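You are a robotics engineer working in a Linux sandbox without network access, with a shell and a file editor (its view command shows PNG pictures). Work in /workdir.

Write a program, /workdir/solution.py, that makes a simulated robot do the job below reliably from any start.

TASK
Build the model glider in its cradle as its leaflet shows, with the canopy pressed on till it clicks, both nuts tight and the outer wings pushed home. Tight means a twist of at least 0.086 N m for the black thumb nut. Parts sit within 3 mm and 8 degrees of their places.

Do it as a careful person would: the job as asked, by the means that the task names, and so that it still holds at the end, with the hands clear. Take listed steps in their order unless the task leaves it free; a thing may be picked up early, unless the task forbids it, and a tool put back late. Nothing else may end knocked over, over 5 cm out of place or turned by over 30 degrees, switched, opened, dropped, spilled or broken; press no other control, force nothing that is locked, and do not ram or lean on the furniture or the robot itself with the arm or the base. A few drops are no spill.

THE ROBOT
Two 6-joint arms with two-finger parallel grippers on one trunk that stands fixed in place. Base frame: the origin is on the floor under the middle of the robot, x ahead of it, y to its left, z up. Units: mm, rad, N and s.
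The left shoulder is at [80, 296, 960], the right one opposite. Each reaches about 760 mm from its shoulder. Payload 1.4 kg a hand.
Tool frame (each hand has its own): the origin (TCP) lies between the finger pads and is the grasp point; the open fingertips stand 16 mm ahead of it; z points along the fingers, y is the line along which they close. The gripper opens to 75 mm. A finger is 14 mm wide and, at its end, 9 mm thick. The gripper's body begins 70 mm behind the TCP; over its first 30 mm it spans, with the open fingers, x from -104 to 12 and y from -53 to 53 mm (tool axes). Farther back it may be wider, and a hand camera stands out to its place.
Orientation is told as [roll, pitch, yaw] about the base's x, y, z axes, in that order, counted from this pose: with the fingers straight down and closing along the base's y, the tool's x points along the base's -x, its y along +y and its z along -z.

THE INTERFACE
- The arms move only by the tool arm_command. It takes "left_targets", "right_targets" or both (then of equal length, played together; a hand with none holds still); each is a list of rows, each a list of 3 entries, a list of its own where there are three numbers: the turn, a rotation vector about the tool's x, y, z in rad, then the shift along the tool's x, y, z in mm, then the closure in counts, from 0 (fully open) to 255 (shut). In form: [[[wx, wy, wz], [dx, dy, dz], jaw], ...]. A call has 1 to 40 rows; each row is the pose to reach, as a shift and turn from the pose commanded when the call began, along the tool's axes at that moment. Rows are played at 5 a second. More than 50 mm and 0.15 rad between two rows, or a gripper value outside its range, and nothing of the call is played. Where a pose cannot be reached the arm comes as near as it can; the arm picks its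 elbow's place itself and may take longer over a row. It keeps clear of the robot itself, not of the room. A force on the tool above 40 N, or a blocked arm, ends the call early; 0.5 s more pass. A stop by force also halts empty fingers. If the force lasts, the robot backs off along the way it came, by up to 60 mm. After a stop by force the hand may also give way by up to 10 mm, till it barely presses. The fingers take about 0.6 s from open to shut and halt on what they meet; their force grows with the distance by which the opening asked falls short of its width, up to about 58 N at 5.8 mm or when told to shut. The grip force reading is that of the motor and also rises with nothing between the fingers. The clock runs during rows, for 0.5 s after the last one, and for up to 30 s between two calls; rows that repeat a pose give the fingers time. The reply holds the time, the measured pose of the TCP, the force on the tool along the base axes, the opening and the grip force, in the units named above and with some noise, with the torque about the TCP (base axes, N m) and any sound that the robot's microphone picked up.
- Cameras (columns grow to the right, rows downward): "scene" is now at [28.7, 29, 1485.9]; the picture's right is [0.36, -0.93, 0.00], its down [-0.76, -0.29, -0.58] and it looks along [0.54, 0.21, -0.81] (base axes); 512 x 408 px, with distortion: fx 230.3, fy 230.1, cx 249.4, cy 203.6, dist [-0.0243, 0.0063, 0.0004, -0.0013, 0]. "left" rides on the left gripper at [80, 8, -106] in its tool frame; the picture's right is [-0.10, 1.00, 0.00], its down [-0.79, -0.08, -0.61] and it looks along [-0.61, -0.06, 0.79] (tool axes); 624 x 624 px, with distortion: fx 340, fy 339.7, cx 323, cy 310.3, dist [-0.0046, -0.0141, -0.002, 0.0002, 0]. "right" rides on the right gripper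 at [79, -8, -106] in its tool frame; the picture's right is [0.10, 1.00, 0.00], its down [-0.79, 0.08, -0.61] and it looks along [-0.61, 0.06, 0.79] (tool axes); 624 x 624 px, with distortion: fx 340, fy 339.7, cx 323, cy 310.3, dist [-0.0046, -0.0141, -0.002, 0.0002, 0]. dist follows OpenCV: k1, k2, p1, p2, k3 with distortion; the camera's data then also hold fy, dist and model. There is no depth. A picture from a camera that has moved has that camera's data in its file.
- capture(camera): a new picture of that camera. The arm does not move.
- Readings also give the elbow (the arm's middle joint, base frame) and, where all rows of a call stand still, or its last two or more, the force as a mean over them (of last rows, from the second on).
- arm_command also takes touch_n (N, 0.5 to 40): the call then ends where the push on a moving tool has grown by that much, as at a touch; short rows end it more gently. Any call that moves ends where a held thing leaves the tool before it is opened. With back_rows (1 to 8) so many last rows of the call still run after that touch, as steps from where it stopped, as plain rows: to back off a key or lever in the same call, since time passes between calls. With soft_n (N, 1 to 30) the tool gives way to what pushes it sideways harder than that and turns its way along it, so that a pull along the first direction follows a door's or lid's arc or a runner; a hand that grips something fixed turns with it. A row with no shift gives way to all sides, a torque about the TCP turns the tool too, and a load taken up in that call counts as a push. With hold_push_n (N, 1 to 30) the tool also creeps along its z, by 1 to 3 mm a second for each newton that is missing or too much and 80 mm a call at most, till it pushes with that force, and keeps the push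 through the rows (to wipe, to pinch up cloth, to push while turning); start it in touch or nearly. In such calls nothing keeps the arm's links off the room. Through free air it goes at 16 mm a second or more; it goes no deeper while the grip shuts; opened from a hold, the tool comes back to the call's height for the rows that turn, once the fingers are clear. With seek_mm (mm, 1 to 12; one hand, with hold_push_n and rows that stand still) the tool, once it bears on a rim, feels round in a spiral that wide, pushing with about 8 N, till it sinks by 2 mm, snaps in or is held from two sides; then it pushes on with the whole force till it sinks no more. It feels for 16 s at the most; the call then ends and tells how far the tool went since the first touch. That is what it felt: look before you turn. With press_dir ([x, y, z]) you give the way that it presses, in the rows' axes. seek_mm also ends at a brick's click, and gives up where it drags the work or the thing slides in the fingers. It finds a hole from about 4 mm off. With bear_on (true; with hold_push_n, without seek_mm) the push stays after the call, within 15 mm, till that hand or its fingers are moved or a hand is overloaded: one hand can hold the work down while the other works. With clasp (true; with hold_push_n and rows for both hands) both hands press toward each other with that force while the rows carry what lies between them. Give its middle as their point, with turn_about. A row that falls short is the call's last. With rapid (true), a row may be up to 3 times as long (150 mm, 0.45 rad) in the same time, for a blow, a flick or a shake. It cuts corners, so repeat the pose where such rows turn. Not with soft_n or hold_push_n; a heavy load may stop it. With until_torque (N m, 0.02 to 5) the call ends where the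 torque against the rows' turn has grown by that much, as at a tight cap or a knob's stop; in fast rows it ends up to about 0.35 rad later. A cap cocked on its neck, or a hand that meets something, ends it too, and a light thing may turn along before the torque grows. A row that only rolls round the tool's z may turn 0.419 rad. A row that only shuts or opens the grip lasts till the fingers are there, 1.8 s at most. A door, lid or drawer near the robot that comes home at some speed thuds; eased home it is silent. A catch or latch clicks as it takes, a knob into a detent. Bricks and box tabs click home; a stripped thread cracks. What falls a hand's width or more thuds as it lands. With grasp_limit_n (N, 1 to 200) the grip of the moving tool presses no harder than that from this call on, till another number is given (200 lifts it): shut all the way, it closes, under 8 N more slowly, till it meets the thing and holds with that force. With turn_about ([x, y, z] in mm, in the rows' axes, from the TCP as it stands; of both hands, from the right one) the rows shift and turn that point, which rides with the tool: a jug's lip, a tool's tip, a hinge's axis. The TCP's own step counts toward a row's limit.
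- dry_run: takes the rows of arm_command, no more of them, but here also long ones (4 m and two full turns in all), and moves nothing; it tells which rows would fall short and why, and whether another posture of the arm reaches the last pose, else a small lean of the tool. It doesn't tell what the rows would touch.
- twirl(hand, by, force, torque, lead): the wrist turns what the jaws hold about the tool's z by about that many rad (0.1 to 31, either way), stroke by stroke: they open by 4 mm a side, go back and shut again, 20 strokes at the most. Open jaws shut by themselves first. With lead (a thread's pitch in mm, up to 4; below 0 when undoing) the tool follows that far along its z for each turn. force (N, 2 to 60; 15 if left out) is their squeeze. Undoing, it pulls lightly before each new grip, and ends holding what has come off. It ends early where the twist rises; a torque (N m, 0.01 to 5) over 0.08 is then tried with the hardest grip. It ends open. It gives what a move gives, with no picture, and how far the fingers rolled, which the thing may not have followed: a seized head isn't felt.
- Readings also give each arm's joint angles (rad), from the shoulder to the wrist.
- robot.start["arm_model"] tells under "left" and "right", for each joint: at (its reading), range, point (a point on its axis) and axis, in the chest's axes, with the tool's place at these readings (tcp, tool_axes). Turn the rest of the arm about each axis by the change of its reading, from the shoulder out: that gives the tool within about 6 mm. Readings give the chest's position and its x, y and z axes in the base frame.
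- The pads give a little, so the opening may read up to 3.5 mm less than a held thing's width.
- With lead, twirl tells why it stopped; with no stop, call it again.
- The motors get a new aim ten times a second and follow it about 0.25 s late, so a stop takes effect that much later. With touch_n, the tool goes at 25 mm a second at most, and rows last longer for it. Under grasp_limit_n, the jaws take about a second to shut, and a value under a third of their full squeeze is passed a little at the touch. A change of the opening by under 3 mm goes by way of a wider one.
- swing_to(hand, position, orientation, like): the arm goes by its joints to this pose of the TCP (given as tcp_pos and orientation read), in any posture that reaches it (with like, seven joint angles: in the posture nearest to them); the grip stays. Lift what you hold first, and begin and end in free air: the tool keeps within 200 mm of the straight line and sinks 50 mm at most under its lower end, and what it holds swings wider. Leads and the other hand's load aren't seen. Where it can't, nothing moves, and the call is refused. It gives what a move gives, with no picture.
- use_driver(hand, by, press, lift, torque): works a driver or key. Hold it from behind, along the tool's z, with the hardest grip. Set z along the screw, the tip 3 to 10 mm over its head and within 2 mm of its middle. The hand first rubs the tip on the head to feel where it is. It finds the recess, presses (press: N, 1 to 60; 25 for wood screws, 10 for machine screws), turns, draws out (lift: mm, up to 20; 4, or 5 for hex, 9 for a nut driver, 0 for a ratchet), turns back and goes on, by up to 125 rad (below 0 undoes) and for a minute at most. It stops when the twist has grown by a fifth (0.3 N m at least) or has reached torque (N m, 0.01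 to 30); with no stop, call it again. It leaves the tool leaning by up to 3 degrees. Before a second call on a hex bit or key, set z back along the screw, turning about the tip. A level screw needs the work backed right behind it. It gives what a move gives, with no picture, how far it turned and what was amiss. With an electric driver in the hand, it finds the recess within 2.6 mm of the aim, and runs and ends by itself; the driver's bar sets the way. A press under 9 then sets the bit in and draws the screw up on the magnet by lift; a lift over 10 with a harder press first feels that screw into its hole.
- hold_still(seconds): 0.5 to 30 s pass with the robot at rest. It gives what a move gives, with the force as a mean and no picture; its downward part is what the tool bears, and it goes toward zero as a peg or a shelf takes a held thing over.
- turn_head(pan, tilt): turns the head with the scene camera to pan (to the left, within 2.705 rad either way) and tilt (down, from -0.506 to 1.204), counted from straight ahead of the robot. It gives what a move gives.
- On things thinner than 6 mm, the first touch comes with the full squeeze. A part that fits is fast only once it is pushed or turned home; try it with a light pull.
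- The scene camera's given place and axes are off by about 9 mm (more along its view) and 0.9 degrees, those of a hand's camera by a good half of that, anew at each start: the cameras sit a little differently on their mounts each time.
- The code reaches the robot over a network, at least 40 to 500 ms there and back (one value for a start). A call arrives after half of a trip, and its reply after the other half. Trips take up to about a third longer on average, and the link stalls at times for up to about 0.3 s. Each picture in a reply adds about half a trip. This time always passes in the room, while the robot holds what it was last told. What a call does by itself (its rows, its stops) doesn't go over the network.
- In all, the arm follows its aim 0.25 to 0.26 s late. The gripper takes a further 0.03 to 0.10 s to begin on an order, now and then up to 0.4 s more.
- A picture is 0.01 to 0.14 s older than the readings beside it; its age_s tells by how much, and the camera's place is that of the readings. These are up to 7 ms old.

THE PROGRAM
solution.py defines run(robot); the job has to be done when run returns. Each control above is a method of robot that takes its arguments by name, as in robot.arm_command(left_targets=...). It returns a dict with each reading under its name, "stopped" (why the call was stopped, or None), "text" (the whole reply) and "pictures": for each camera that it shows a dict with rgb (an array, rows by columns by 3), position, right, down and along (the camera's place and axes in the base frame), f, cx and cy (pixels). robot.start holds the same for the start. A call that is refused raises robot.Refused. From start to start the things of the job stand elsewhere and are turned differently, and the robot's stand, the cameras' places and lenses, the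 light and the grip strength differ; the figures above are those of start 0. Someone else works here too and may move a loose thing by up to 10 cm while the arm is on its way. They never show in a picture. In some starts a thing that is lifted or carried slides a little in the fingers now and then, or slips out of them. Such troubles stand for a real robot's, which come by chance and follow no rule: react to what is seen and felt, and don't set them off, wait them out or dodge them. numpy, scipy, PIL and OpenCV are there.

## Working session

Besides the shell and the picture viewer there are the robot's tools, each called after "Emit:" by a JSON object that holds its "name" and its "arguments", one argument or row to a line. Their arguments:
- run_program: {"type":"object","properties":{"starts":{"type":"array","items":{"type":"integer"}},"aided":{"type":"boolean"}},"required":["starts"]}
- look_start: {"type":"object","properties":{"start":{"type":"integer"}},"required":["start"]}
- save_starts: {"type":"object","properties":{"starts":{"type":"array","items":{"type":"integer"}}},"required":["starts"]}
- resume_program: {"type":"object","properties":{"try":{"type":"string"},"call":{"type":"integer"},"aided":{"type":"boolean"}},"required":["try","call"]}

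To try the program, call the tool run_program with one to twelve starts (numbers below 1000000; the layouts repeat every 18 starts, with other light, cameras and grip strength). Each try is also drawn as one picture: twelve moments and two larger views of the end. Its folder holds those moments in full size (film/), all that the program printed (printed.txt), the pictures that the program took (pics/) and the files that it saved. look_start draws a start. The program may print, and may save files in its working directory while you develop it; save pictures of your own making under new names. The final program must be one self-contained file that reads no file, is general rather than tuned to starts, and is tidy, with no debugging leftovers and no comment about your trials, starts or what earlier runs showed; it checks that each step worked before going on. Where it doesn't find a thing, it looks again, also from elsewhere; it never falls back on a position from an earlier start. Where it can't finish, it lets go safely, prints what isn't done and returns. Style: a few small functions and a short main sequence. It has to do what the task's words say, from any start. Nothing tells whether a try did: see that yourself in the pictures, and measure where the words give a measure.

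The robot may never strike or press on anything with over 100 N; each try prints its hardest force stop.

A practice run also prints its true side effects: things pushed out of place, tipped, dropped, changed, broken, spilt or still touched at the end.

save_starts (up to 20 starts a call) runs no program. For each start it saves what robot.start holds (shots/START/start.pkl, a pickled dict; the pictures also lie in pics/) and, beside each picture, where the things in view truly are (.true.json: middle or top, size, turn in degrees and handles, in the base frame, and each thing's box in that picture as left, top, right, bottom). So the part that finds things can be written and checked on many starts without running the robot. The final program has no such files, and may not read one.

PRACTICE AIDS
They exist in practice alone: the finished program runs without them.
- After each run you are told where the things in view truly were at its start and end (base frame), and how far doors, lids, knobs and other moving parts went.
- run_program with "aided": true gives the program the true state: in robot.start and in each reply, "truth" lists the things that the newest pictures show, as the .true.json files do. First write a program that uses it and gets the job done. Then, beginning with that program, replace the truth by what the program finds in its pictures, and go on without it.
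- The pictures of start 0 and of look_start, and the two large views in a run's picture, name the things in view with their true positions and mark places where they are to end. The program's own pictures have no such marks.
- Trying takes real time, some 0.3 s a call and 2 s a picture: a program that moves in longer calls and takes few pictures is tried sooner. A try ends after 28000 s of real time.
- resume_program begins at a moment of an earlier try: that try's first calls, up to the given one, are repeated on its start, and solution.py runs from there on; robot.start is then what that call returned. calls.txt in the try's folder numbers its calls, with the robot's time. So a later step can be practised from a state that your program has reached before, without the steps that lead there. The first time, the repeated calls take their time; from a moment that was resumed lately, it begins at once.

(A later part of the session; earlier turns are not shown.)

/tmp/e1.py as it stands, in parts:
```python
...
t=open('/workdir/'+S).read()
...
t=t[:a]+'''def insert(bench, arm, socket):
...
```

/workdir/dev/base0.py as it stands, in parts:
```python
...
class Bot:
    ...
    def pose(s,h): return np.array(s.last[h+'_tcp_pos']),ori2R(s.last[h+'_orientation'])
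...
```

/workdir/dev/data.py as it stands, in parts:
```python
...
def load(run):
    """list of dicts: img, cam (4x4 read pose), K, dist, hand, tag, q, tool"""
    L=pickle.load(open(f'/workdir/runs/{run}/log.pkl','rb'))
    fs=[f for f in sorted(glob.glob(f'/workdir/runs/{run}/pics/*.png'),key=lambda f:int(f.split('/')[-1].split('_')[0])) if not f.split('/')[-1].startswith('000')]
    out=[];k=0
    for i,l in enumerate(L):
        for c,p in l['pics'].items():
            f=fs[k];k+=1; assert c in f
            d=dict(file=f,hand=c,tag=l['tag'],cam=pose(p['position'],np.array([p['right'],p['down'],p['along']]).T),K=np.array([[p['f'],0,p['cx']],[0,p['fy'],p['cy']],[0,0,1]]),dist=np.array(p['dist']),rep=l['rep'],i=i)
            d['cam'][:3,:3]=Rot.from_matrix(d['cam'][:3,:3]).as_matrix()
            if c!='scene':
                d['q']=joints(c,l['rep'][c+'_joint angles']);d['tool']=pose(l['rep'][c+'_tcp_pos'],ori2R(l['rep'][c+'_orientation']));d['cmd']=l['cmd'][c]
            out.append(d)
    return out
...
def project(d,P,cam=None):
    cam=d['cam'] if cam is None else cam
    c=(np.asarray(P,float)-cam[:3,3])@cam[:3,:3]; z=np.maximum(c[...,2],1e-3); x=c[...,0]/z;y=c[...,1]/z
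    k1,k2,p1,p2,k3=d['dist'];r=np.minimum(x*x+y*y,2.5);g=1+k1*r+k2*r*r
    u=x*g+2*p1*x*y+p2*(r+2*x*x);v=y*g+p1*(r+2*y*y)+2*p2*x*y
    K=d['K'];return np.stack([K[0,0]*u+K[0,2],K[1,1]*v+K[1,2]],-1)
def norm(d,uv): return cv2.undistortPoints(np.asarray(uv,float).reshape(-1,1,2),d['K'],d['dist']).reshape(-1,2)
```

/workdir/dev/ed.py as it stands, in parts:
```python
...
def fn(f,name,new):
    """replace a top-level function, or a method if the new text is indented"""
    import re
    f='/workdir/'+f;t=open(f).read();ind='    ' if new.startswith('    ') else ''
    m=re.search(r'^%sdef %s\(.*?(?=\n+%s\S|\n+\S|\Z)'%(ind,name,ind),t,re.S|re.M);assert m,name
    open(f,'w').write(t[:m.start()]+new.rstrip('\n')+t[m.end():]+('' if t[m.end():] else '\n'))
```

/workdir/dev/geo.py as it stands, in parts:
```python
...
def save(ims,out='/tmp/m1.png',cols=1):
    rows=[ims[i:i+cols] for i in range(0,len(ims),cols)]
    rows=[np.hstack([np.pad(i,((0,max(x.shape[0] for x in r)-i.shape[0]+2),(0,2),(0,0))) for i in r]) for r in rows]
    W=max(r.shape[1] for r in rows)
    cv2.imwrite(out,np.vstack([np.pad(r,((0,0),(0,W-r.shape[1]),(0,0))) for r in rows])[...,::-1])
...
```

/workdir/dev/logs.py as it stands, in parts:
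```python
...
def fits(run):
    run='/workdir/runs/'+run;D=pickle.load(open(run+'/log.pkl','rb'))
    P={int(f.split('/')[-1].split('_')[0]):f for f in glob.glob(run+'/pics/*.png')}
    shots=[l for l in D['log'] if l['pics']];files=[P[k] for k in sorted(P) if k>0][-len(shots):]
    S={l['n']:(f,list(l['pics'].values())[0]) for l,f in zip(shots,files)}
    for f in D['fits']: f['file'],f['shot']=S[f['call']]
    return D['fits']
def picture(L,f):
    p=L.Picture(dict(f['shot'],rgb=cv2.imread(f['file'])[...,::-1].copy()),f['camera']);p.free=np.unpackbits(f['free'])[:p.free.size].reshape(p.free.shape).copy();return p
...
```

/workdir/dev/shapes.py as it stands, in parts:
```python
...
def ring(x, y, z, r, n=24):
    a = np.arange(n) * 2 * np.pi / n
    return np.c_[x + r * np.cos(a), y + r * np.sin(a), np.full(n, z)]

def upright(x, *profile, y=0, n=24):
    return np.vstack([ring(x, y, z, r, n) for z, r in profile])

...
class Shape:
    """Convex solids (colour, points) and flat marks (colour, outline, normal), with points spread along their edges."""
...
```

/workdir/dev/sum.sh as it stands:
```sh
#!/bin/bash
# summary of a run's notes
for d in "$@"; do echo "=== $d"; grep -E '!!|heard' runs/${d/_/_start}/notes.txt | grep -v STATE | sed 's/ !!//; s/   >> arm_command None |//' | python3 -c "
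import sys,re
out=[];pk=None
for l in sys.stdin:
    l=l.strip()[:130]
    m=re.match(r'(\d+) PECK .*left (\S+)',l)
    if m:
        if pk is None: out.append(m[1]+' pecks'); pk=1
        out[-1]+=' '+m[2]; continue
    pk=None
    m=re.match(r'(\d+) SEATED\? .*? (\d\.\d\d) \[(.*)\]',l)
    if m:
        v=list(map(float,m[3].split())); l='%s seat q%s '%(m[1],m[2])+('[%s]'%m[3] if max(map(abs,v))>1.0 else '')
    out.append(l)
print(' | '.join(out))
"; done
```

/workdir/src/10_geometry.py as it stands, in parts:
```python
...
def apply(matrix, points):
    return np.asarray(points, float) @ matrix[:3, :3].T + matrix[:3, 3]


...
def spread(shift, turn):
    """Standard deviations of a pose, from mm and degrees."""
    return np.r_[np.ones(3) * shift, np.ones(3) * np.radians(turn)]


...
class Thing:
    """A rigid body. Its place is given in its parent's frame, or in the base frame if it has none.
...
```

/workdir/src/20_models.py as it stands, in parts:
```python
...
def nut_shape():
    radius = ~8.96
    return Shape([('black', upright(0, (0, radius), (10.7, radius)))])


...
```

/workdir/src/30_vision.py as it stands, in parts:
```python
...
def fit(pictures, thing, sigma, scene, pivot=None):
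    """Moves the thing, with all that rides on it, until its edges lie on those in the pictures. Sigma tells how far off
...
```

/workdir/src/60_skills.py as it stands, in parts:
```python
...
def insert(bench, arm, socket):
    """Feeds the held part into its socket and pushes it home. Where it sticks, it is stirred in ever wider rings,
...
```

View /tmp/m1.png

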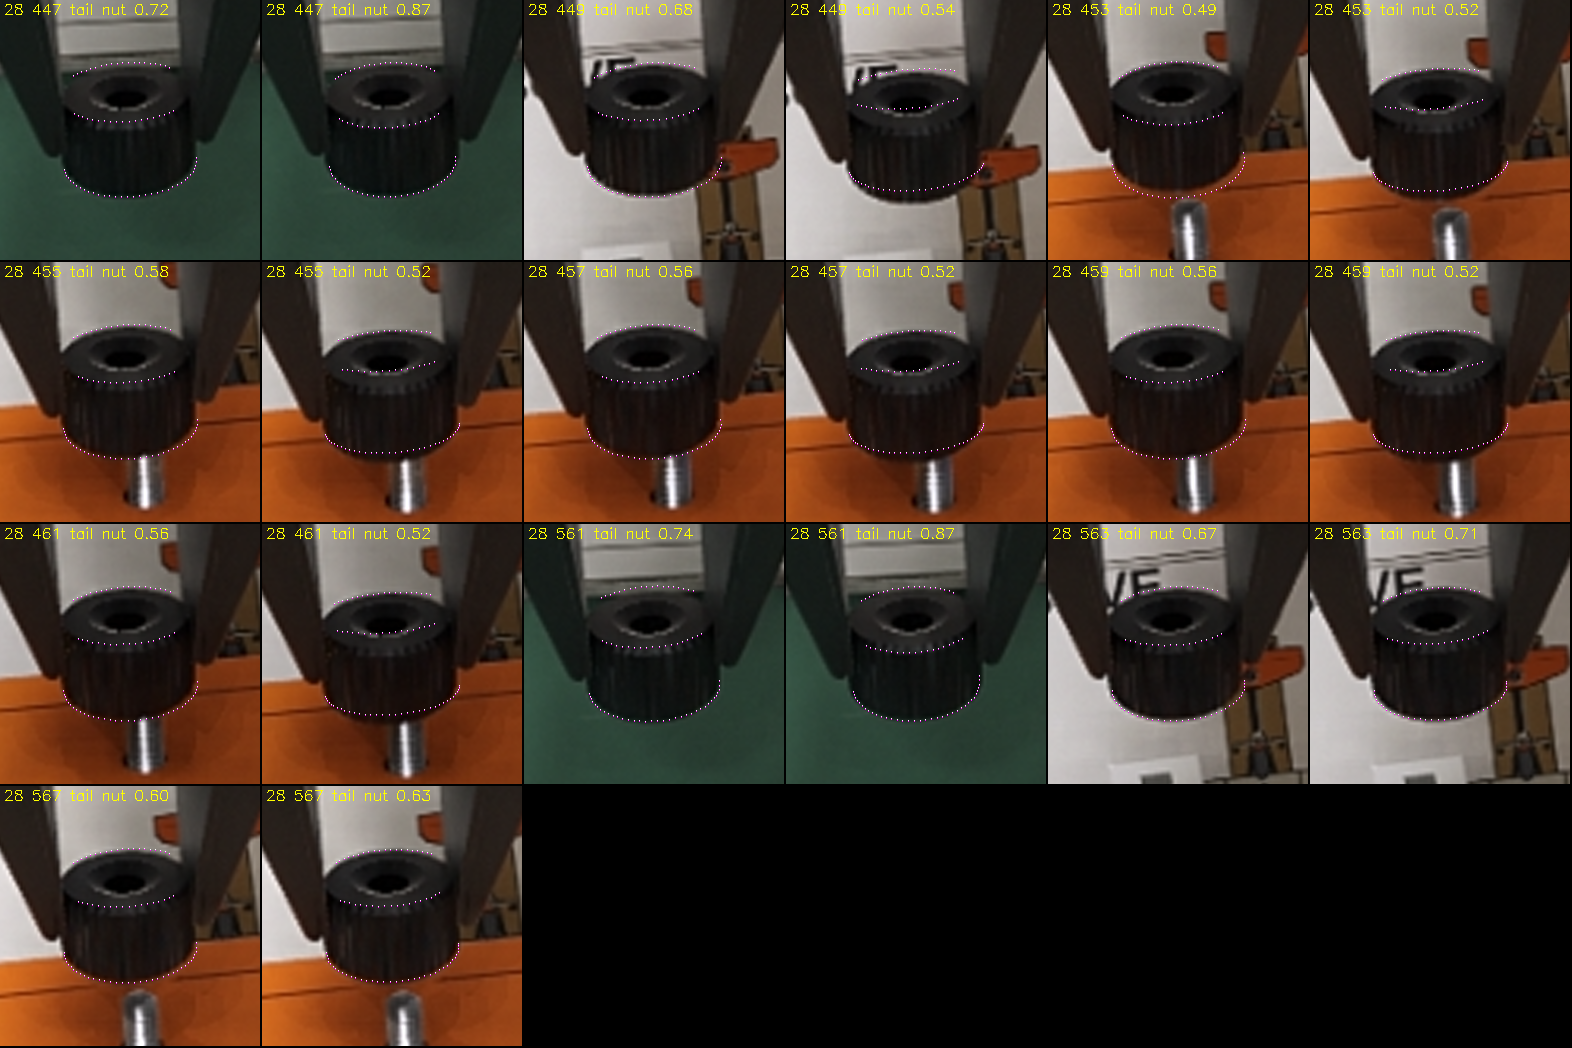

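```bash
cd /workdir; export OMP_NUM_THREADS=1; dev/sum.sh 022_32 022_26 | sed 's/PLAN /\n/g' | grep nut | cut -c1-330
```

```text
wing nut left 1.7 [3 -2 20 26 -7 147] | 309 pecks 7.8 3.6 0.9 -0.6 -0.6 -0.9 | 325 seat q0.00  | 327 seat q0.00  | 329 seat q0.00  | 331 seat q0.00  | 331 TROUBLE wing nut the wing nut is not at its seat | 380 TROUBLE wing nut not found: wing nut | 428 TROUBLE wing nut not found: wing nut | 428 SKIP mount wing nut gave up on the
tail nut left 2.0 [-3 -5 19 18 -32 58] | 450 pecks 10.4 6.6 3.2 3.5 3.4 3.3 3.5 3.1 2.8 2.7 16.2 6.9 -0.3 -0.0 -1.0 | 492 seat q0.50  | 495 stroke right 24 [-0.9 -5.4 19.4 -1.7 2.1 0.5] | 591 turned 6.05 | 598 seat q0.61  | 598 
76 STOPOVER tail nut left 2.2 [404.8 289.7 740.0 -0.0 -0.0 -2.6] | 102 
wing nut left 1.7 [4 -0 20 31 -0 176] | 434 pecks 10.8 6.4 3.6 3.7 3.8 3.7 3.8 3.5 3.4 2.9 10.8 8.8 6.2 5.9 5.7 5.7 5.7 4.9 5.4 5.2 5.2 5.0 5.0 5.2 3.6 2.5 1.7 -0.1 -1.0 -1.7 -2.1 -2.5 | 510 seat q0.00  | 512 seat q0.00  | 514 seat q0.00  | 516 seat q0.00  | 516 TROUBLE wing nut the wing nut is not at its seat | 565 TROUBLE wing
tail nut left 2.2 [-0 -8 18 35 -35 84] | 633 pecks 12.0 7.3 3.7 -0.7 0.0 0.1 | 649 seat q0.84 [-0.1 -0.1 -0.3 -1.9 0.3 -0.1] | 651 stroke left 8 [-7.6 1.5 18.1 0.2 2.3 -0.1] | 671 TROUBLE tail nut the tail nut does not come tight | 672 TROUBLE tail nut the left arm was stopped: out of reach | 675 TROUBLE tail nut the left arm wa
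```

```bash
cd /workdir; export OMP_NUM_THREADS=1; cat > dev/tr.py <<'EOF'
"""tr.py RUN_START FROM TO name [step]: true centre/yaw/tilt of all things with that name, call by call (only changes)"""
import sys,pickle
D=pickle.load(open('/workdir/runs/'+sys.argv[1].replace('_','_start')+'/log.pkl','rb'));a,b=map(int,sys.argv[2:4]);last=None;out=[]
for e in D['log']:
    if a<=e['n']<=b:
        c=[t for t in e['rep'].get('truth') or [] if sys.argv[4] in t['name'] and ('holder' in sys.argv[4] or 'holder' not in t['name'])]
        s=' '.join('(%d,%d,%d y%d t%d)'%(*t['centre'],t['yaw'],t['tilt']) for t in c)
        if s and s!=last: out.append('%d%s'%(e['n'],s));last=s
print(' '.join(out))
EOF
python3 dev/tr.py 022_32 305 327 nut; grep -E '^3(0[5-9]|1[0-9]|2[0-5]) ' runs/022_start32/notes.txt | grep -E 'PECK|FIT (wing|fus|crad)|open' | sed 's/at \[[^]]*\] \[[^]]*\]//' | cut -c1-90 | head -30;  python3 dev/fits.py 320 022_32:305-319:nut 022_26:500-504:nut
```

```text
305(378,-68,875 y-153 t1) (546,84,745 y158 t0) 306(379,-69,876 y-153 t2) (546,84,745 y158 t0) 307(382,-69,859 y-153 t3) (546,84,745 y158 t0) 308(380,-67,847 y-153 t3) (546,84,745 y158 t0) 310(379,-64,844 y-153 t3) (546,84,745 y158 t0) 312(379,-65,841 y-153 t3) (546,84,745 y158 t0) 314(380,-65,839 y-153 t3) (546,84,745 y158 t0) 316(381,-66,839 y-153 t4) (546,84,745 y158 t0) 318(383,-67,839 y-153 t4) (546,84,745 y158 t0) 321(324,29,778 y46 t99) (546,84,745 y158 t0) 322(277,163,749 y-36 t90) (546,84,745 y158 t0) 323(276,164,749 y-36 t90) (546,84,745 y158 t0)
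305 FIT wing nut q0.81  moved [0.5 -1.7 0.0] [2.7 0.7 0.0]
305 FIT cradle q0.71  moved [1.0 -0.3 0.5] [-0.6 0.2 0.0]
305 FIT fuselage q0.70  moved [-0.2 0.3 0.2] [0.3 -0.0 -0.1]
309 FIT wing nut q0.56  moved [0.5 -1.2 1.1] [-0.1 -0.1 0.0]
309 FIT wing nut q0.79  moved [1.2 -5.0 -2.2] [2.8 0.6 -0.0]
309 FIT cradle q0.70  moved [-1.2 -0.8 -0.0] [-0.0 -0.0 -0.1]
309 PECK wing nut [1.2 -1.8 0.0] st 0 left 7.8 !!
311 FIT wing nut q0.87  moved [0.0 -0.3 -0.3] [0.3 0.1 -0.0]
311 FIT cradle q0.70  moved [-1.1 -0.9 0.3] [-0.0 -0.0 -0.0]
311 PECK wing nut [-0.5 0.7 -0.0] st 0 left 3.6 !!
313 FIT wing nut q0.86  moved [-0.0 -0.3 -0.3] [0.2 0.0 -0.0]
313 FIT cradle q0.70  moved [-0.5 -0.2 0.3] [-0.0 -0.0 -0.0]
313 PECK wing nut [0.2 0.1 -0.0] st 0 left 0.9 !!
315 FIT wing nut q0.83  moved [0.0 -0.2 -0.2] [0.1 -0.0 -0.0]
315 FIT cradle q0.71  moved [-0.7 -0.3 0.3] [-0.0 -0.0 -0.0]
315 PECK wing nut [0.8 -0.2 -0.0] st 0 left -0.6 !!
317 FIT wing nut q0.87  moved [0.1 -0.3 -0.3] [0.1 -0.0 0.0]
317 FIT cradle q0.64  moved [0.4 -0.5 -0.0] [0.0 0.0 -0.0]
317 PECK wing nut [1.4 -1.2 -0.0] st 1 left -0.6 !!
319 FIT wing nut q0.85  moved [0.0 -0.3 -0.3] [0.2 -0.0 -0.0]
319 FIT cradle q0.64  moved [0.5 0.2 0.2] [0.0 0.0 -0.0]
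319 PECK wing nut [2.5 -2.4 -0.0] st 2 left -0.9 !!
321 open l z852.5  lag [0.0 0.8 -0.3] F [0 -1 1] T [0.03 0.04 0.00] dj [2 -3 6 -4 -2 -1] w
325 FIT cradle q0.67  moved [1.6 -0.7 1.4] [-0.2 0.2 -0.0]
325 FIT fuselage q0.65  moved [0.0 -0.1 -0.0] [0.1 -0.0 -0.1]
325 FIT wing nut q0.06  moved [0.0 -0.0 1.3] [0.1 0.0 -0.0]
```

View /tmp/m1.png

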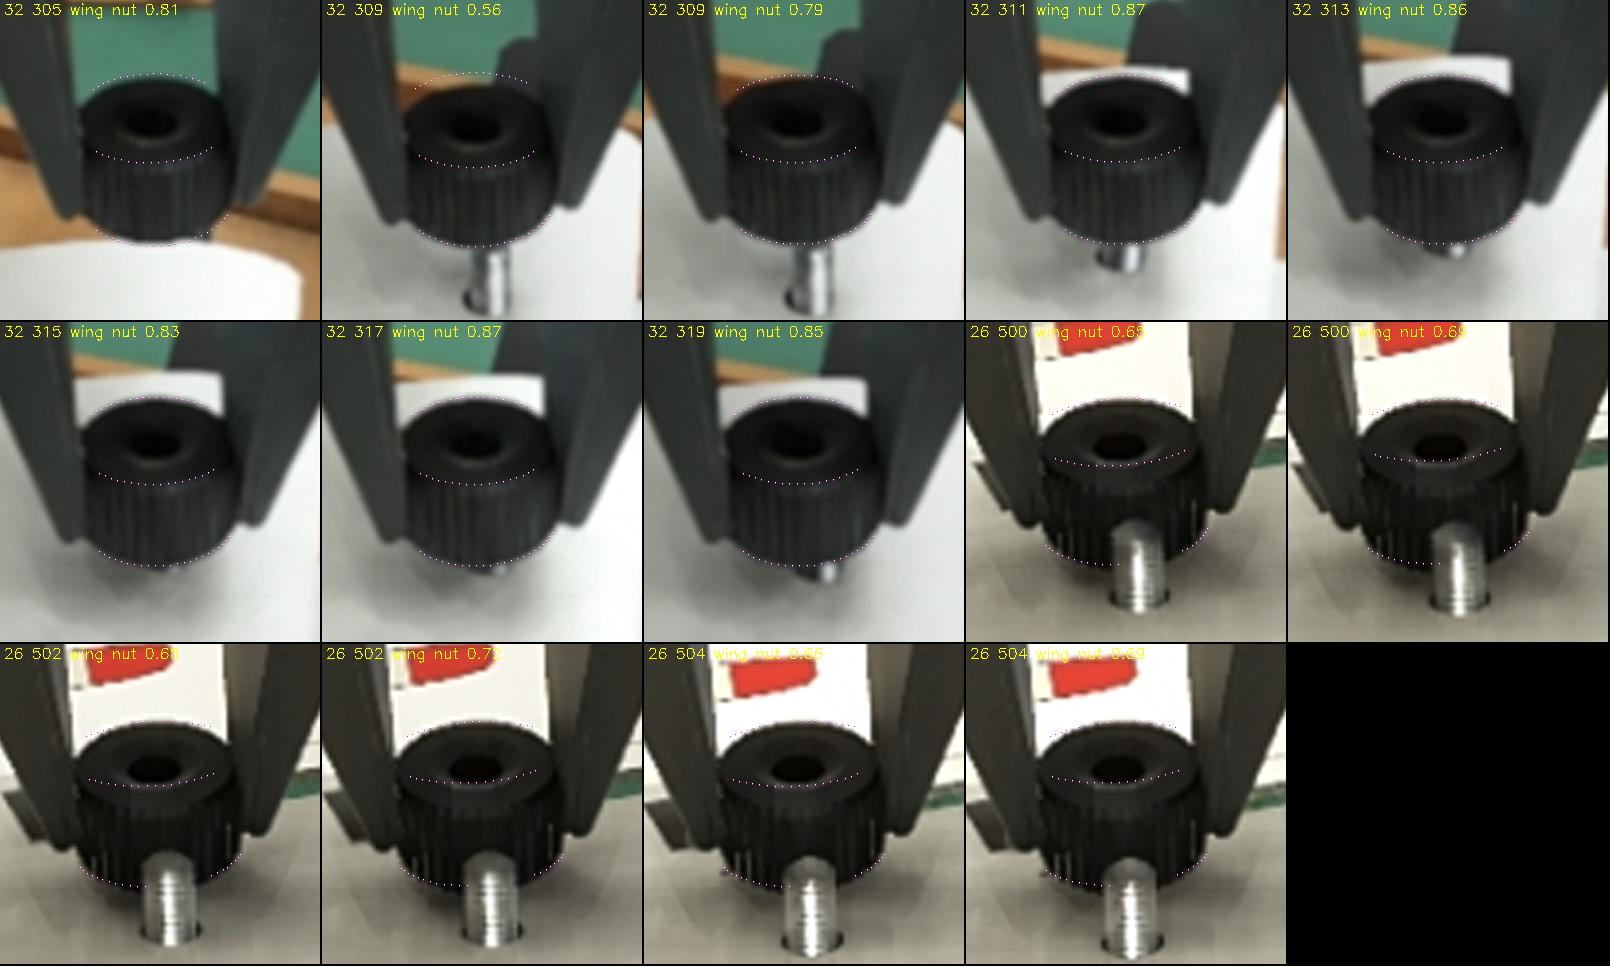

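```bash
cd /workdir; cat dev/refine2.py dev/logs.py dev/lib.py dev/ed.py | cut -c1-220
```

```text
import sys,re; sys.path.insert(0,'/workdir/dev')
from geo import *
import lib, scipy.sparse as sp
L=lib.load(30)
class Src:
    def __init__(s,f='/workdir/src/20_models.py'):
        s.f=f;s.text=open(f).read();s.pat=r'~(-?[\d.]+)'
        s.x=np.array([float(v) for v in re.findall(s.pat,s.text)]);k=iter(range(999))
        s.code=compile(re.sub(s.pat,lambda m:f'X[{next(k)}]',s.text),'m','exec')
    def env(s,x,light=False):
        e=dict(vars(L),X=x)
        if light: e['Shape']=lambda a,b=():np.vstack([i[1] for i in (*a,*b)])
        exec(s.code,e);return e
    def write(s,x,f):
        k=iter(x);open(f,'w').write(re.sub(s.pat,lambda m:'~%.2f'%next(k),s.text))
CALL=dict(cradle='cradle_shape()',fuselage='fuselage_shape()',centre='centre_shape()',tailplane='tailplane_shape()',red="wing_shape('red',-1)",green="wing_shape('green',1)",pod='pod_shape()',fin='fin_shape()',canopy='can
def at(x,y,z,a,off=(0,0,0)): return pose([x,y,z],rz(np.radians(a)))@pose(off)
TRUE=dict(cradle=at(354,-65,740,0),fuselage=at(434,-367,756,5,(-58.5,0,0)),centre=at(380,-193,758,-15),tailplane=at(464,-216,758,-15),red=at(257,-231,758,4,(0,85,0)),green=at(263,89,758,9,(0,-85,0)),
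  pod=at(410,271,740,266,(-3.3,0,0)),fin=at(496,38,760,6,(-8.5,0,0)),canopy=at(359,57,740,74),battery=at(278,230,740,95),weight=at(412,-18,740,0),nut=at(357,161,740,0),nut2=at(546,84,740,0))
FING={s:L.finger_shape(s) for s in (1,-1)};BODY=L.Shape([('black',L.box(-97,9,-50,50,-82,-62))])
def hand(d):
    M=d['fm'];T=d['cam']@inv(M)
    return [L.Thing('f',FING[s],T@pose([0,s*37.5,0])) for s in (1,-1)]+[L.Thing('b',BODY,T)]
def setup():
    D=survey()
    for h in SIDE:
        G=[d for d in D if d['hand']==h][::5];M=inv(G[0]['tool'])@G[0]['read'];P=[L.Picture(lib.shot(d),M) for d in G]
        root=L.Thing('r',FING[1],pose([0,37.5,0]));g=L.Thing('g',FING[-1],pose([0,-75,0]),root)
        L.fit(P,root,L.spread(5,.5),[root,g],M);L.fit(P,root,L.spread(1,.5),[root,g],M)
        for d in D:
            if d['hand']==h: d['fm']=inv(root.pose@pose([0,-37.5,0]))@M
    return D
import logs
KEY={'fuselage':'fuselage','battery':'battery','weight':'weight','canopy':'canopy','tailplane':'tailplane','wing centre':'centre','wing nut':'nut','tail nut':'nut2','fin':'fin','pod':'pod','green wing':'green','red wing'
def closeups(runs):
    out={}
    for run in runs:
        for f in logs.fits(run):
            if f['q']>0.5 and f['joints'] is not None and not(run=='015' and f['at']>500):
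                e=out.setdefault((run,f['call']),dict(f=f,names={}))
                e['scene']={KEY[n]:T for n,T in f['scene'].items() if n in KEY};e['names'][KEY[f['name']]]=1;e.setdefault('free',f['free'])
                if f['name']=='fuselage': e['names'].update({KEY[n]:1 for n,T in f['scene'].items() if n in('canopy','tailplane','wing centre','fin','pod','green wing','red wing') and T[2,3]>790})
    for e in out.values(): e['pic']=logs.picture(L,dict(e['f'],free=e['free']))
    return list(out.values())
def extra(E,S,dV,R_,nx,dil):
    H=np.zeros((nx+1,nx+1));g=np.zeros(nx+1);stat={}
    for e in E:
        p=e['pic'];sc={k:L.Thing(k,S[k].shape,L.from_step(L.to_step(T))) for k,T in e['scene'].items()}
        for k in e['names']:
            t=sc[k];s=t.shape
            if 'fitted' not in e: L.fit([p],t,L.spread(1.5,.7),list(sc.values()))
            P,uv,nn,G,ln,col,rim,idx=L.trace(p,t,list(sc.values()))
            if len(P)<20: continue
            gr,lk=L.edge_profile(p,uv,nn,col,R_);r,st=L.nearest_edges(gr,lk,R_);r=r-dil*rim
            w=st*np.minimum(ln/3,1)/(1+(r/(R_/4))**2)**2/max(1,R_/3)**2*.5
            dP=dV[k][s.start[idx]]*(1-s.share[idx])[...,None]+dV[k][s.end[idx]]*s.share[idx][...,None]
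            A=np.c_[G,np.cross(P-t.middle,G)];B=np.c_[np.einsum('ni,nij->nj',G@t.pose[:3,:3],dP),rim]
            Hi=np.linalg.inv(A.T*w@A+np.diag([.3]*3+[1000]*3));W=B.T*w@A
            H+=B.T*w@B-W@Hi@W.T;g+=B.T@(w*r)-W@Hi@(A.T@(w*r));d=Hi@(A.T@(w*r))
            e['scene'][k]=pose(t.middle+d[:3],rotm(d[3:]))@pose(-t.middle)@t.pose;stat.setdefault(k,[]).extend(np.abs(r[st>.3]))
        e['fitted']=1;p.maps={}
    return H,g,stat
if __name__=='__main__':
    E=closeups(sys.argv[2].split(','));print(len(E),'closeups')
    D=setup();src=Src();x=src.x.copy();x0=x.copy()
    T=pickle.load(open('/workdir/dev/poses14.pkl','rb'));T['fuselage'][2,3]=756
    B=pickle.load(open('/workdir/dev/ba_008_start14.pkl','rb'));ci,pi,ob,n=B['obs'];ok=n<1.2;ok&=np.bincount(pi[ok],minlength=pi.max()+1)[pi]>=3;ci,pi,ob=ci[ok],np.unique(pi[ok],return_inverse=True)[1],ob[ok]
    PIC=[L.Picture(lib.shot(d),d['cam']) for d in D];names=list(CALL);N=len(D);nx=len(x);tot=6*N+6*len(names)+nx+1;dil=0
    def sk(v):
        K=np.zeros((len(v),3,3));K[:,0,1]=-v[:,2];K[:,0,2]=v[:,1];K[:,1,2]=-v[:,0];return K-K.transpose(0,2,1)
    for it,(R_,ps) in enumerate(eval(sys.argv[1])):
        env=src.env(x);S={k:L.Thing(k,eval(v,env),T[k]) for k,v in CALL.items()}
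        if R_==0:
            for c,d in enumerate(D):
                p=PIC[c];p.camera=d['cam'];p.eye=p.camera[:3,3]
                root=L.Thing('w',S['cradle'].shape,T['cradle']);sc=[root]+[L.Thing(k,S[k].shape,inv(T['cradle'])@T[k],root) for k in names[1:]]
                q=L.fit([p],root,L.spread(2,.5),sc+hand(d),d['cam']);new=T['cradle']@inv(root.pose)@d['cam'];e=L.to_step(inv(d['cam'])@new);p.maps={}
                if np.abs(e*[1,1,1,200,200,200]).max()>1.5: print(c,d['tag'],'%.2f'%q,e*[1,1,1,200,200,200])
                if q>.3: d['cam']=new
            continue
        dV={k:np.zeros(S[k].shape.corners.shape+(nx,)) for k in names}
        for i in range(nx):
            e=src.env(x+1e-3*np.eye(nx)[i],True)
            for k in names: dV[k][...,i]=(eval(CALL[k],e)-S[k].shape.corners)/1e-3
        H=np.zeros((tot,tot));g=np.zeros(tot);stat={k:[] for k in names}
        for c,d in enumerate(D):
            C=d['cam'];p=PIC[c];p.camera=C;p.eye=C[:3,3];scene=list(S.values())+hand(d)
            for b,k in enumerate(names):
                s=S[k].shape;A=T[k];mid=S[k].middle
                if np.linalg.norm(mid-C[:3,3])>300+s.radius or (mid-C[:3,3])@C[:3,2]<0: continue
                P,uv,nn,G,ln,col,rim,idx=L.trace(p,S[k],scene);ok=(np.linalg.norm(P-p.eye,axis=1)<380)&(P[:,2]>(T[k][2,3]+.1 if k=='fin' else 0))
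                if ok.sum()<8: continue
                P,uv,nn,G,ln,col,rim,idx=(v[ok] for v in (P,uv,nn,G,ln,col,rim,idx))
                gr,lk=L.edge_profile(p,uv,nn,col,R_);r,st=L.nearest_edges(gr,lk,R_);r=r-dil*rim
                w=st*np.minimum(ln/3,1)/(1+(r/(R_/4))**2)**2/max(1,R_/3)**2
                dP=dV[k][s.start[idx]]*(1-s.share[idx])[...,None]+dV[k][s.end[idx]]*s.share[idx][...,None]
                Jr=np.c_[-G,-np.cross(P-C[:3,3],G),G,np.cross(P-A[:3,3],G),np.einsum('ni,nij->nj',G@A[:3,:3],dP),rim]
                cl=np.r_[6*c+np.arange(6),6*N+6*b+np.arange(6),6*N+6*len(names)+np.arange(nx+1)]
                H[np.ix_(cl,cl)]+=Jr.T@(Jr*w[:,None]);g[cl]+=Jr.T@(w*r);stat[k]+=list(np.abs(r[st>.3]))
            p.maps={}
        C=np.array([d['cam'] for d in D]);ray=np.einsum('nij,nj->ni',C[ci,:3,:3],np.c_[ob,np.ones(len(ob))]);ray/=np.linalg.norm(ray,axis=1)[:,None];wt=np.ones(len(ob))
        for _ in range(2):
            A=(np.eye(3)-ray[:,:,None]*ray[:,None])*wt[:,None,None];V=np.zeros((pi.max()+1,3,3));b=np.zeros((pi.max()+1,3));np.add.at(V,pi,A);np.add.at(b,pi,np.einsum('nij,nj->ni',A,C[ci,:3,3]))
            X=np.linalg.solve(V+1e-12*np.eye(3),b[...,None])[...,0];wt=1e4/((X[pi]-C[ci,:3,3])**2).sum(1)
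        R=C[ci,:3,:3];v=X[pi]-C[ci,:3,3];c=np.einsum('nji,nj->ni',R,v);z=np.maximum(c[:,2],30);e=(ob-c[:,:2]/z[:,None])*340;w=(c[:,2]>50)/(1+(e**2).sum(1)/.5)**1.5*.3
        Jp=np.zeros((len(z),2,3));Jp[:,0,0]=Jp[:,1,1]=340/z;Jp[:,:,2]=-340*c[:,:2]/z[:,None]**2;sw=np.sqrt(w)[:,None,None]
        JX=Jp@R.transpose(0,2,1)*sw;JC=np.concatenate([-JX,JX@sk(v)],2);rows=np.arange(2*len(z)).reshape(-1,2,1)
        A=sp.csr_matrix((JC.ravel(),(np.broadcast_to(rows,JC.shape).ravel(),np.broadcast_to((ci*6)[:,None,None]+np.arange(6),JC.shape).ravel())),shape=(2*len(z),6*N))
        Bm=sp.csr_matrix((JX.ravel(),(np.broadcast_to(rows,JX.shape).ravel(),np.broadcast_to((pi*3)[:,None,None]+np.arange(3),JX.shape).ravel())),shape=(2*len(z),3*len(X)))
        r=(e*sw[:,0]).ravel();V=np.zeros((len(X),3,3));np.add.at(V,pi,JX.transpose(0,2,1)@JX);Vi=sp.bsr_matrix((np.linalg.inv(V+1e-9*np.eye(3)),np.arange(len(X)),np.arange(len(X)+1))).tocsr();W=A.T@Bm
        H[:6*N,:6*N]+=(A.T@A-W@Vi@W.T).toarray()+np.diag(np.tile([.02]*3+[500]*3,N));g[:6*N]+=A.T@r-W@(Vi@(Bm.T@r))
        for b,k in enumerate(names):
            pw=1/np.array([.4,.4,.03,3e-4,3e-4,1e-4 if k=='cradle' else .006])**2
            if k=='cradle': pw[:2]=1e-3
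            cl=6*N+6*b+np.arange(6);H[cl,cl]+=pw;g[cl]+=pw*np.r_[TRUE[k][:3,3]-T[k][:3,3],rotvec(TRUE[k][:3,:3]@T[k][:3,:3].T)]
        cl=np.arange(tot-nx-1,tot-1);pw=np.where(np.abs(x0)<1,1/.1**2,1.)/ps**2;H[cl,cl]+=pw+2;g[cl]+=pw*(x0-x)
        He,ge,se=extra(E,S,dV,R_+.5,nx,dil);H[-nx-1:,-nx-1:]+=He;g[-nx-1:]+=ge
        if it%3==2: print('  close',' '.join(f'{k}:{np.median(v):.2f}' for k,v in se.items()))
        dx=np.linalg.solve(H,g)
        for c,d in enumerate(D): d['cam']=pose(d['cam'][:3,3]+dx[6*c:6*c+3],rotm(dx[6*c+3:6*c+6])@d['cam'][:3,:3])
        for b,k in enumerate(names): v=dx[6*N+6*b:];T[k]=pose(T[k][:3,3]+v[:3],rotm(v[3:6])@T[k][:3,:3])
        x=x+dx[-nx-1:-1];dil+=dx[-1]
        if it%3==2: print(it,R_,'dil %.2f feat %.2f'%(dil,np.median(np.abs(e))),' '.join(f'{k}:{np.median(v):.2f}' for k,v in stat.items()),flush=True)
    for k in names: print(k,T[k][:3,3]-TRUE[k][:3,3],np.degrees(rotvec(T[k][:3,:3]@TRUE[k][:3,:3].T)),end='; ')
    src.write(x,'/workdir/dev/models_fit2.py');pickle.dump(T,open('/workdir/dev/poses14.pkl','wb'));pickle.dump([d['cam'] for d in D],open('/workdir/dev/cams14.pkl','wb'))
"""pictures and fits of dev runs"""
import sys,pickle,glob,cv2,numpy as np
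sys.path.insert(0,'/workdir/dev')
import lib
from geo import save
def fits(run):
    run='/workdir/runs/'+run;D=pickle.load(open(run+'/log.pkl','rb'))
    P={int(f.split('/')[-1].split('_')[0]):f for f in glob.glob(run+'/pics/*.png')}
    shots=[l for l in D['log'] if l['pics']];files=[P[k] for k in sorted(P) if k>0][-len(shots):]
    S={l['n']:(f,list(l['pics'].values())[0]) for l,f in zip(shots,files)}
    for f in D['fits']: f['file'],f['shot']=S[f['call']]
    return D['fits']
def picture(L,f):
    p=L.Picture(dict(f['shot'],rgb=cv2.imread(f['file'])[...,::-1].copy()),f['camera']);p.free=np.unpackbits(f['free'])[:p.free.size].reshape(p.free.shape).copy();return p
def ortho(p,T,O,u,v,ur,vr,s=6,grid=10,label=''):
    A,B=np.meshgrid(np.arange(ur[0],ur[1],1/s),np.arange(vr[1],vr[0],-1/s))
    X=np.array(O)+A[...,None]*np.array(u)+B[...,None]*np.array(v)
    im=cv2.remap(p.rgb.astype('u1'),p.project(X@T[:3,:3].T+T[:3,3]).astype('f4'),None,cv2.INTER_CUBIC)
    for a in range(int(np.ceil(ur[0]/grid))*grid,int(ur[1]),grid):
        x=int(round((a-ur[0])*s));cv2.putText(im,str(a),(x-10,im.shape[0]-4),0,0.38,(0,255,255))
        for b in range(int(np.ceil(vr[0]/grid))*grid,int(vr[1]),grid): cv2.drawMarker(im,(x,int(round((vr[1]-b)*s))),(255,0,255),cv2.MARKER_CROSS,4)
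    for b in range(int(np.ceil(vr[0]/grid))*grid,int(vr[1]),grid): cv2.putText(im,str(b),(0,int((vr[1]-b)*s)+4),0,0.38,(0,255,255))
    cv2.putText(im,label,(30,12),0,0.45,(255,255,0));return im
"""loads src/*.py into one namespace; ~numbers in the models are parameters"""
import glob,re,numpy as np,types
def text(files=None):
    return '\n\n'.join(open(f).read() for f in sorted(glob.glob('/workdir/src/*.py')) if files is None or int(f.split('/')[-1][:2])<=files).replace('~~','@@')
def clean(t): return re.sub(r'~(-?\d)',r'\1',t)
def load(files=None):
    m=types.ModuleType('sol');m.note=m.show=m.say=m.snapshot=lambda *a,**k:None;exec(compile(clean(text(files)),'sol.py','exec'),vars(m));return m
def shot(d):
    import cv2
    K=d['K'];return dict(rgb=cv2.imread(d['file'])[...,::-1].copy(),f=K[0,0],fy=K[1,1],cx=K[0,2],cy=K[1,2],dist=d['dist'])
def overlay(L,p,things,scene,scale=3,crop=None,pad=10,flip=True):
    import cv2
    im=cv2.resize(p.rgb.astype('u1'),None,fx=scale,fy=scale,interpolation=cv2.INTER_CUBIC);U=[np.zeros((0,2))]
    for t in things:
        uv=L.trace(p,t,scene)[1];U.append(uv)
        for u in np.rint((uv+.5)*scale-.5).astype(int): im[u[1],u[0]]=(255,0,255);im[u[1]-1,u[0]]=(255,255,255)
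    U=np.vstack(U)
    if crop is None: crop=[*np.clip(U.min(0)-pad,0,600),*np.clip(U.max(0)+pad,20,624)] if len(U) else [0,0,624,624]
    im=im[int(crop[1]*scale):int(crop[3]*scale),int(crop[0]*scale):int(crop[2]*scale)]
    return im[::-1,::-1].copy() if flip else im
def sub(f,a,b,n=1):
    f='/workdir/'+f;t=open(f).read(); assert a in t,(f,a); open(f,'w').write(t.replace(a,b,n))
def fn(f,name,new):
    """replace a top-level function, or a method if the new text is indented"""
    import re
    f='/workdir/'+f;t=open(f).read();ind='    ' if new.startswith('    ') else ''
    m=re.search(r'^%sdef %s\(.*?(?=\n+%s\S|\n+\S|\Z)'%(ind,name,ind),t,re.S|re.M);assert m,name
    open(f,'w').write(t[:m.start()]+new.rstrip('\n')+t[m.end():]+('' if t[m.end():] else '\n'))
```

```bash
cd /workdir; export OMP_NUM_THREADS=1; cat > /tmp/n1.py <<'EOF'
import sys; sys.path.insert(0,'/workdir/dev')
import lib,logs,numpy as np,cv2
from geo import save
L=lib.load(30);E=[]
for s in (18,19,21,26,28,32):
    seen=set()
    for f in logs.fits('022_start%d'%s):
        if 'nut' in f['name'] and f['q']>.55 and f['call'] not in seen and abs(f['pose'][2,3]-740)<2.5 and np.linalg.norm(f['camera'][:3,3]-f['pose'][:3,3])<200:
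            seen.add(f['call']);E.append((s,f,logs.picture(L,f)))
print(len(E))
def shape(r,h,c,k=0): return L.Shape([('black',L.upright(0,(0,r-c),(c,r),(h-c,r),(h,r-c),count=32))],[('hole',L.ring(0,h,k,24),L.UP)] if k else [])
for r,h,c,k in [(8.96,10.7,0,0),(8.7,10.7,0,0),(8.5,10.5,0,0),(8.96,11,.6,0),(8.96,11,1,0),(8.8,11,.8,0),(8.8,10.6,.8,0),(8.8,10.2,.8,0),(8.6,11,.6,0),(8.8,11,.8,4.5),(8.8,11,.8,4.)]:
    S=shape(r,h,c,k);q=[];dz=[]
    for s,f,p in E[::2]:
        T=f['pose'].copy();T[2,3]=740;t=L.Thing('n',S,T);piv=L.pose(t.middle)
        q.append(L.fit([p],t,L.spread((2,2,.1),.1),[t],piv));L.fit([p],t,L.spread((6,6,6),.1),[t],L.pose(t.middle));dz.append(t.pose[2,3]-740)
    print(r,h,c,k,'q %.3f dz %.2f +- %.2f'%(np.mean(q),np.median(dz),np.std(dz)))
ims=[]
for s,f,p in E[::3][:10]:
    c=p.project(L.apply(f['pose'],[0,0,5]));z=6;M=np.array([[-z,0,160+z*c[0]],[0,-z,160+z*c[1]]]);ims.append(cv2.warpAffine((255*(p.rgb/255)**.55).astype('u1'),M,(320,320),flags=cv2.INTER_CUBIC))
save(ims,'/tmp/m1.png',5)
EOF
python3 /tmp/n1.py
```

```text
27
8.96 10.7 0 0 q 0.700 dz -2.91 +- 2.23
8.7 10.7 0 0 q 0.716 dz -2.34 +- 2.59
8.5 10.5 0 0 q 0.733 dz -1.11 +- 2.25
8.96 11 0.6 0 q 0.867 dz -2.33 +- 1.28
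8.96 11 1 0 q 0.937 dz -0.70 +- 1.16
8.8 11 0.8 0 q 0.926 dz -0.41 +- 1.18
8.8 10.6 0.8 0 q 0.936 dz 0.71 +- 1.16
8.8 10.2 0.8 0 q 0.899 dz 1.75 +- 1.11
8.6 11 0.6 0 q 0.873 dz -0.07 +- 1.24
8.8 11 0.8 4.5 q 0.824 dz 0.45 +- 1.11
8.8 11 0.8 4.0 q 0.812 dz -0.07 +- 1.19
```

View /tmp/m1.png

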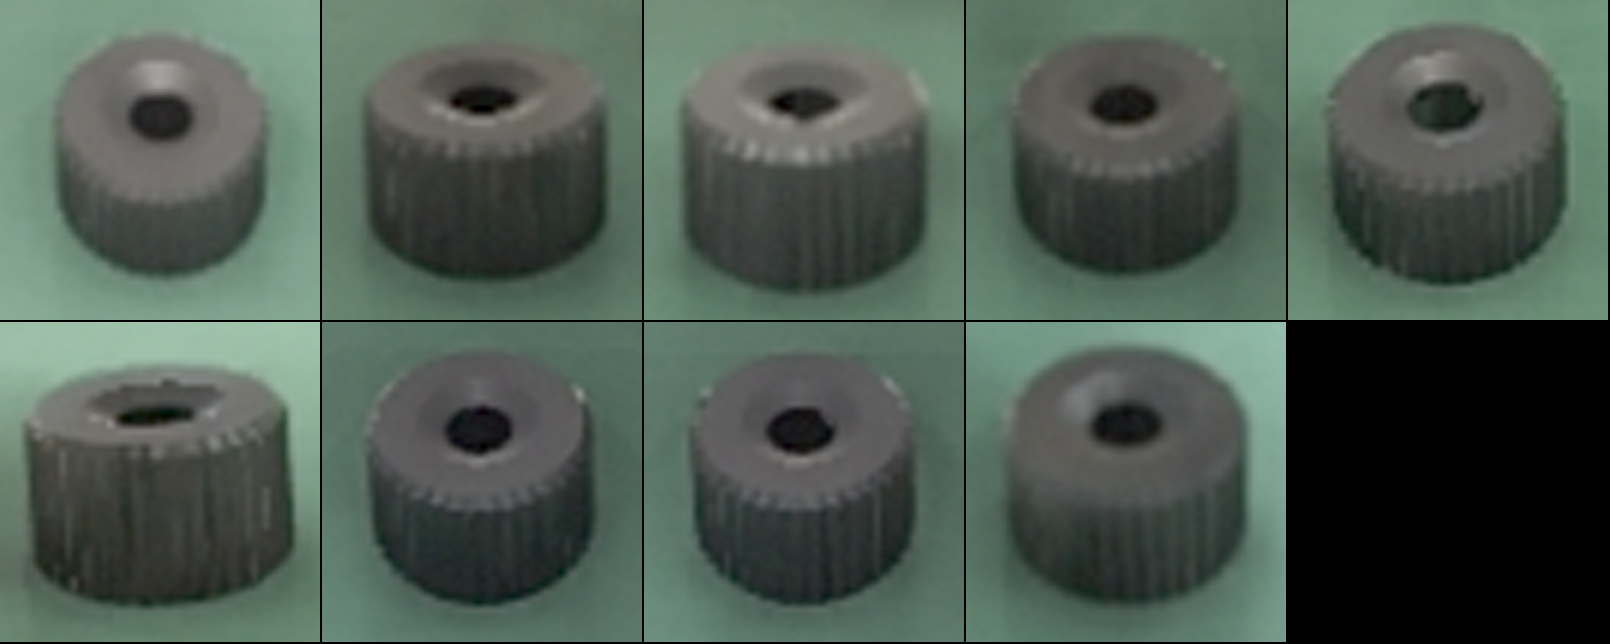

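```bash
cd /workdir; export OMP_NUM_THREADS=1; python3 - <<'EOF'
import sys; sys.path.insert(0,'dev')
from ed import *
fn('src/20_models.py','nut_shape','''def nut_shape():
    return Shape([('black', upright(0, (0, 7.9), (1, 8.9), (10, 8.9), (11, 7.9)))])
''')
EOF
dev/sum.sh 022_19 | sed 's/PLAN /\n/g' | cut -c1-330 | head -6; grep -n -B14 -A3 -m1 'force' runs/022_start19/notes.txt | sed 's/ T \[[^]]*\]//' | cut -c1-190
```

```text
=== 022_19
49 STOPOVER canopy left 2.2 [414.3 339.5 740.0 0.0 0.0 1.6] | 73 STOPOVER pod left 1.0 [475.1 219.9 740.0 0.0 0.0 1.6] | 98 STOPOVER fin left 1.3 [608.8 233.5 758.3 0.0 -0.0 0.1] | 117 pecks 19.7 16.2 12.6 8.1 3.9 1.4 0.6 -0.6 0.3 0.1 | 141 
fuselage right 1.4 [14 0 30 0 -30 0] | 162 pecks 12.9 9.6 8.7 9.2 8.3 9.1 9.4 8.3 8.6 8.4 6.9 7.4 5.1 2.6 0.6 0.9 0.6 | 200 seat q0.73  | 200 
battery right 2.7 [-8 0 32 0 -45 0] | 211 TROUBLE battery the right arm was stopped: stopped in row 1 (right hand): the force on the tool passed its limit at 42 N (the  | 215 STOPOVER battery left 2.9 [514.4 360.3 740.6 0.0 0.0 1.6] | 244 
battery left 1.6 [-2 0 33 0 -10 0] | 264 pecks 17.6 13.5 9.7 4.5 -0.4 -5.9 -9.3 -12.6 -13.0 -13.1 | 288 seat q0.00  | 290 seat q0.00  | 292 seat q0.00  | 294 seat q0.00  | 294 TROUBLE battery the battery is not at its seat | 343 TROUBLE battery not found: battery | 343 SKIP mount battery gave up on the battery | 343 
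weight left 1.4 [2 -1 33 13 -3 149] | 361 pecks 18.1 15.3 11.4 7.8 3.7 0.3 -4.2 -8.0 -12.6 -16.5 -20.7 -22.6 -22.8 -22.8 | 393 seat q0.00  | 395 seat q0.00  | 397 seat q0.00  | 399 seat q0.00  | 399 TROUBLE weight the weight is not at its seat | 448 TROUBLE weight not found: weight | 496 TROUBLE weight not found: weight | 496 SK
236-197 lift r z805.8 err [0.1 -2.0 -2.7] rot [-0.4 0.5 -0.1] lag [0.7 1.8 5.4] F [-2 -4 -0] dj [1 -11 3 -4 -1 -1] w45.7
237-198 lift r z829.2 err [-1.1 -0.2 -1.2] rot [-0.3 0.3 0.1] lag [1.3 1.5 7.4] F [-1 -2 -0] dj [1 -16 5 -6 -1 -1] w45.7
238-200 FIT cradle q0.76 at [456.7 79.9 741.1] [-0.0 0.3 0.5] moved [0.8 0.3 0.7] [-0.0 0.3 0.1]
239-200 FIT fuselage q0.73 at [461.4 80.2 770.8] [0.3 0.2 0.5] moved [0.0 0.1 0.0] [0.4 -0.0 0.0]
240-200 SEATED? fuselage 0.73 [0.0 0.2 0.0 0.4 -0.0 0.0] !!
241-200 STATE fuselage t=343 cpu=62
242-200 PLAN battery right 2.7 [-8 0 32 0 -45 0] !!
243-202 FIT battery q0.79 at [354.5 65.4 739.5] [-0.1 -0.0 67.5] moved [0.8 4.4 -0.5] [-0.0 -0.1 0.3]
244-204 poise r z788.8 err [0.3 -0.2 -0.7] rot [-0.1 0.2 0.1] lag [-1.5 -1.1 -3.3] F [0 -1 1] dj [2 5 8 -11 -3 -2] w30.0
245-205 FIT battery q0.68 at [352.9 65.8 739.8] [0.0 0.0 67.5] moved [-1.6 0.4 -0.2] [-0.0 0.0 0.0]
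246-207 poise r z785.8 err [1.3 -0.0 13.9] rot [0.5 -0.4 -0.2] lag [-2.2 -1.0 -17.6] F [-6 -9 12] dj [2 50 0 -34 1 2] w25.6
247-208 poise r z785.5 err [1.3 0.2 13.7] rot [1.0 -0.2 0.1] lag [-2.2 -0.0 -22.9] F [-9 -13 18] dj [8 69 -4 -45 -12 2] w25.5
248-209 poise r z784.8 err [1.5 0.3 13.0] rot [0.9 -0.3 0.0] lag [-2.6 0.7 -28.2] F [-12 -16 22] dj [11 86 -7 -59 -17 2] w25.5
249-210 poise r z783.8 err [1.5 0.6 11.9] rot [1.0 -0.5 0.0] lag [-3.1 0.8 -33.5] F [-15 -20 26] dj [14 103 -13 -60 -22 3] w25.6
250:211   >> arm_command stopped in row 1 (right hand): the force on the tool passed its limit at 42 N (the readings are from after the stop); the commanded pose is now the measured one | st
251-211 TROUBLE battery the right arm was stopped: stopped in row 1 (right hand): the force on the tool passed its limit at 42 N (the readings are from after the stop); the commanded pose is
252-212   >> arm_command None | stops so far: 1, the hardest at 42 N
253-212 open r z784.1  lag [-0.2 0.2 0.1] F [-1 -0 0] dj [0 -0 -0 1 0 -2] w23.4
```

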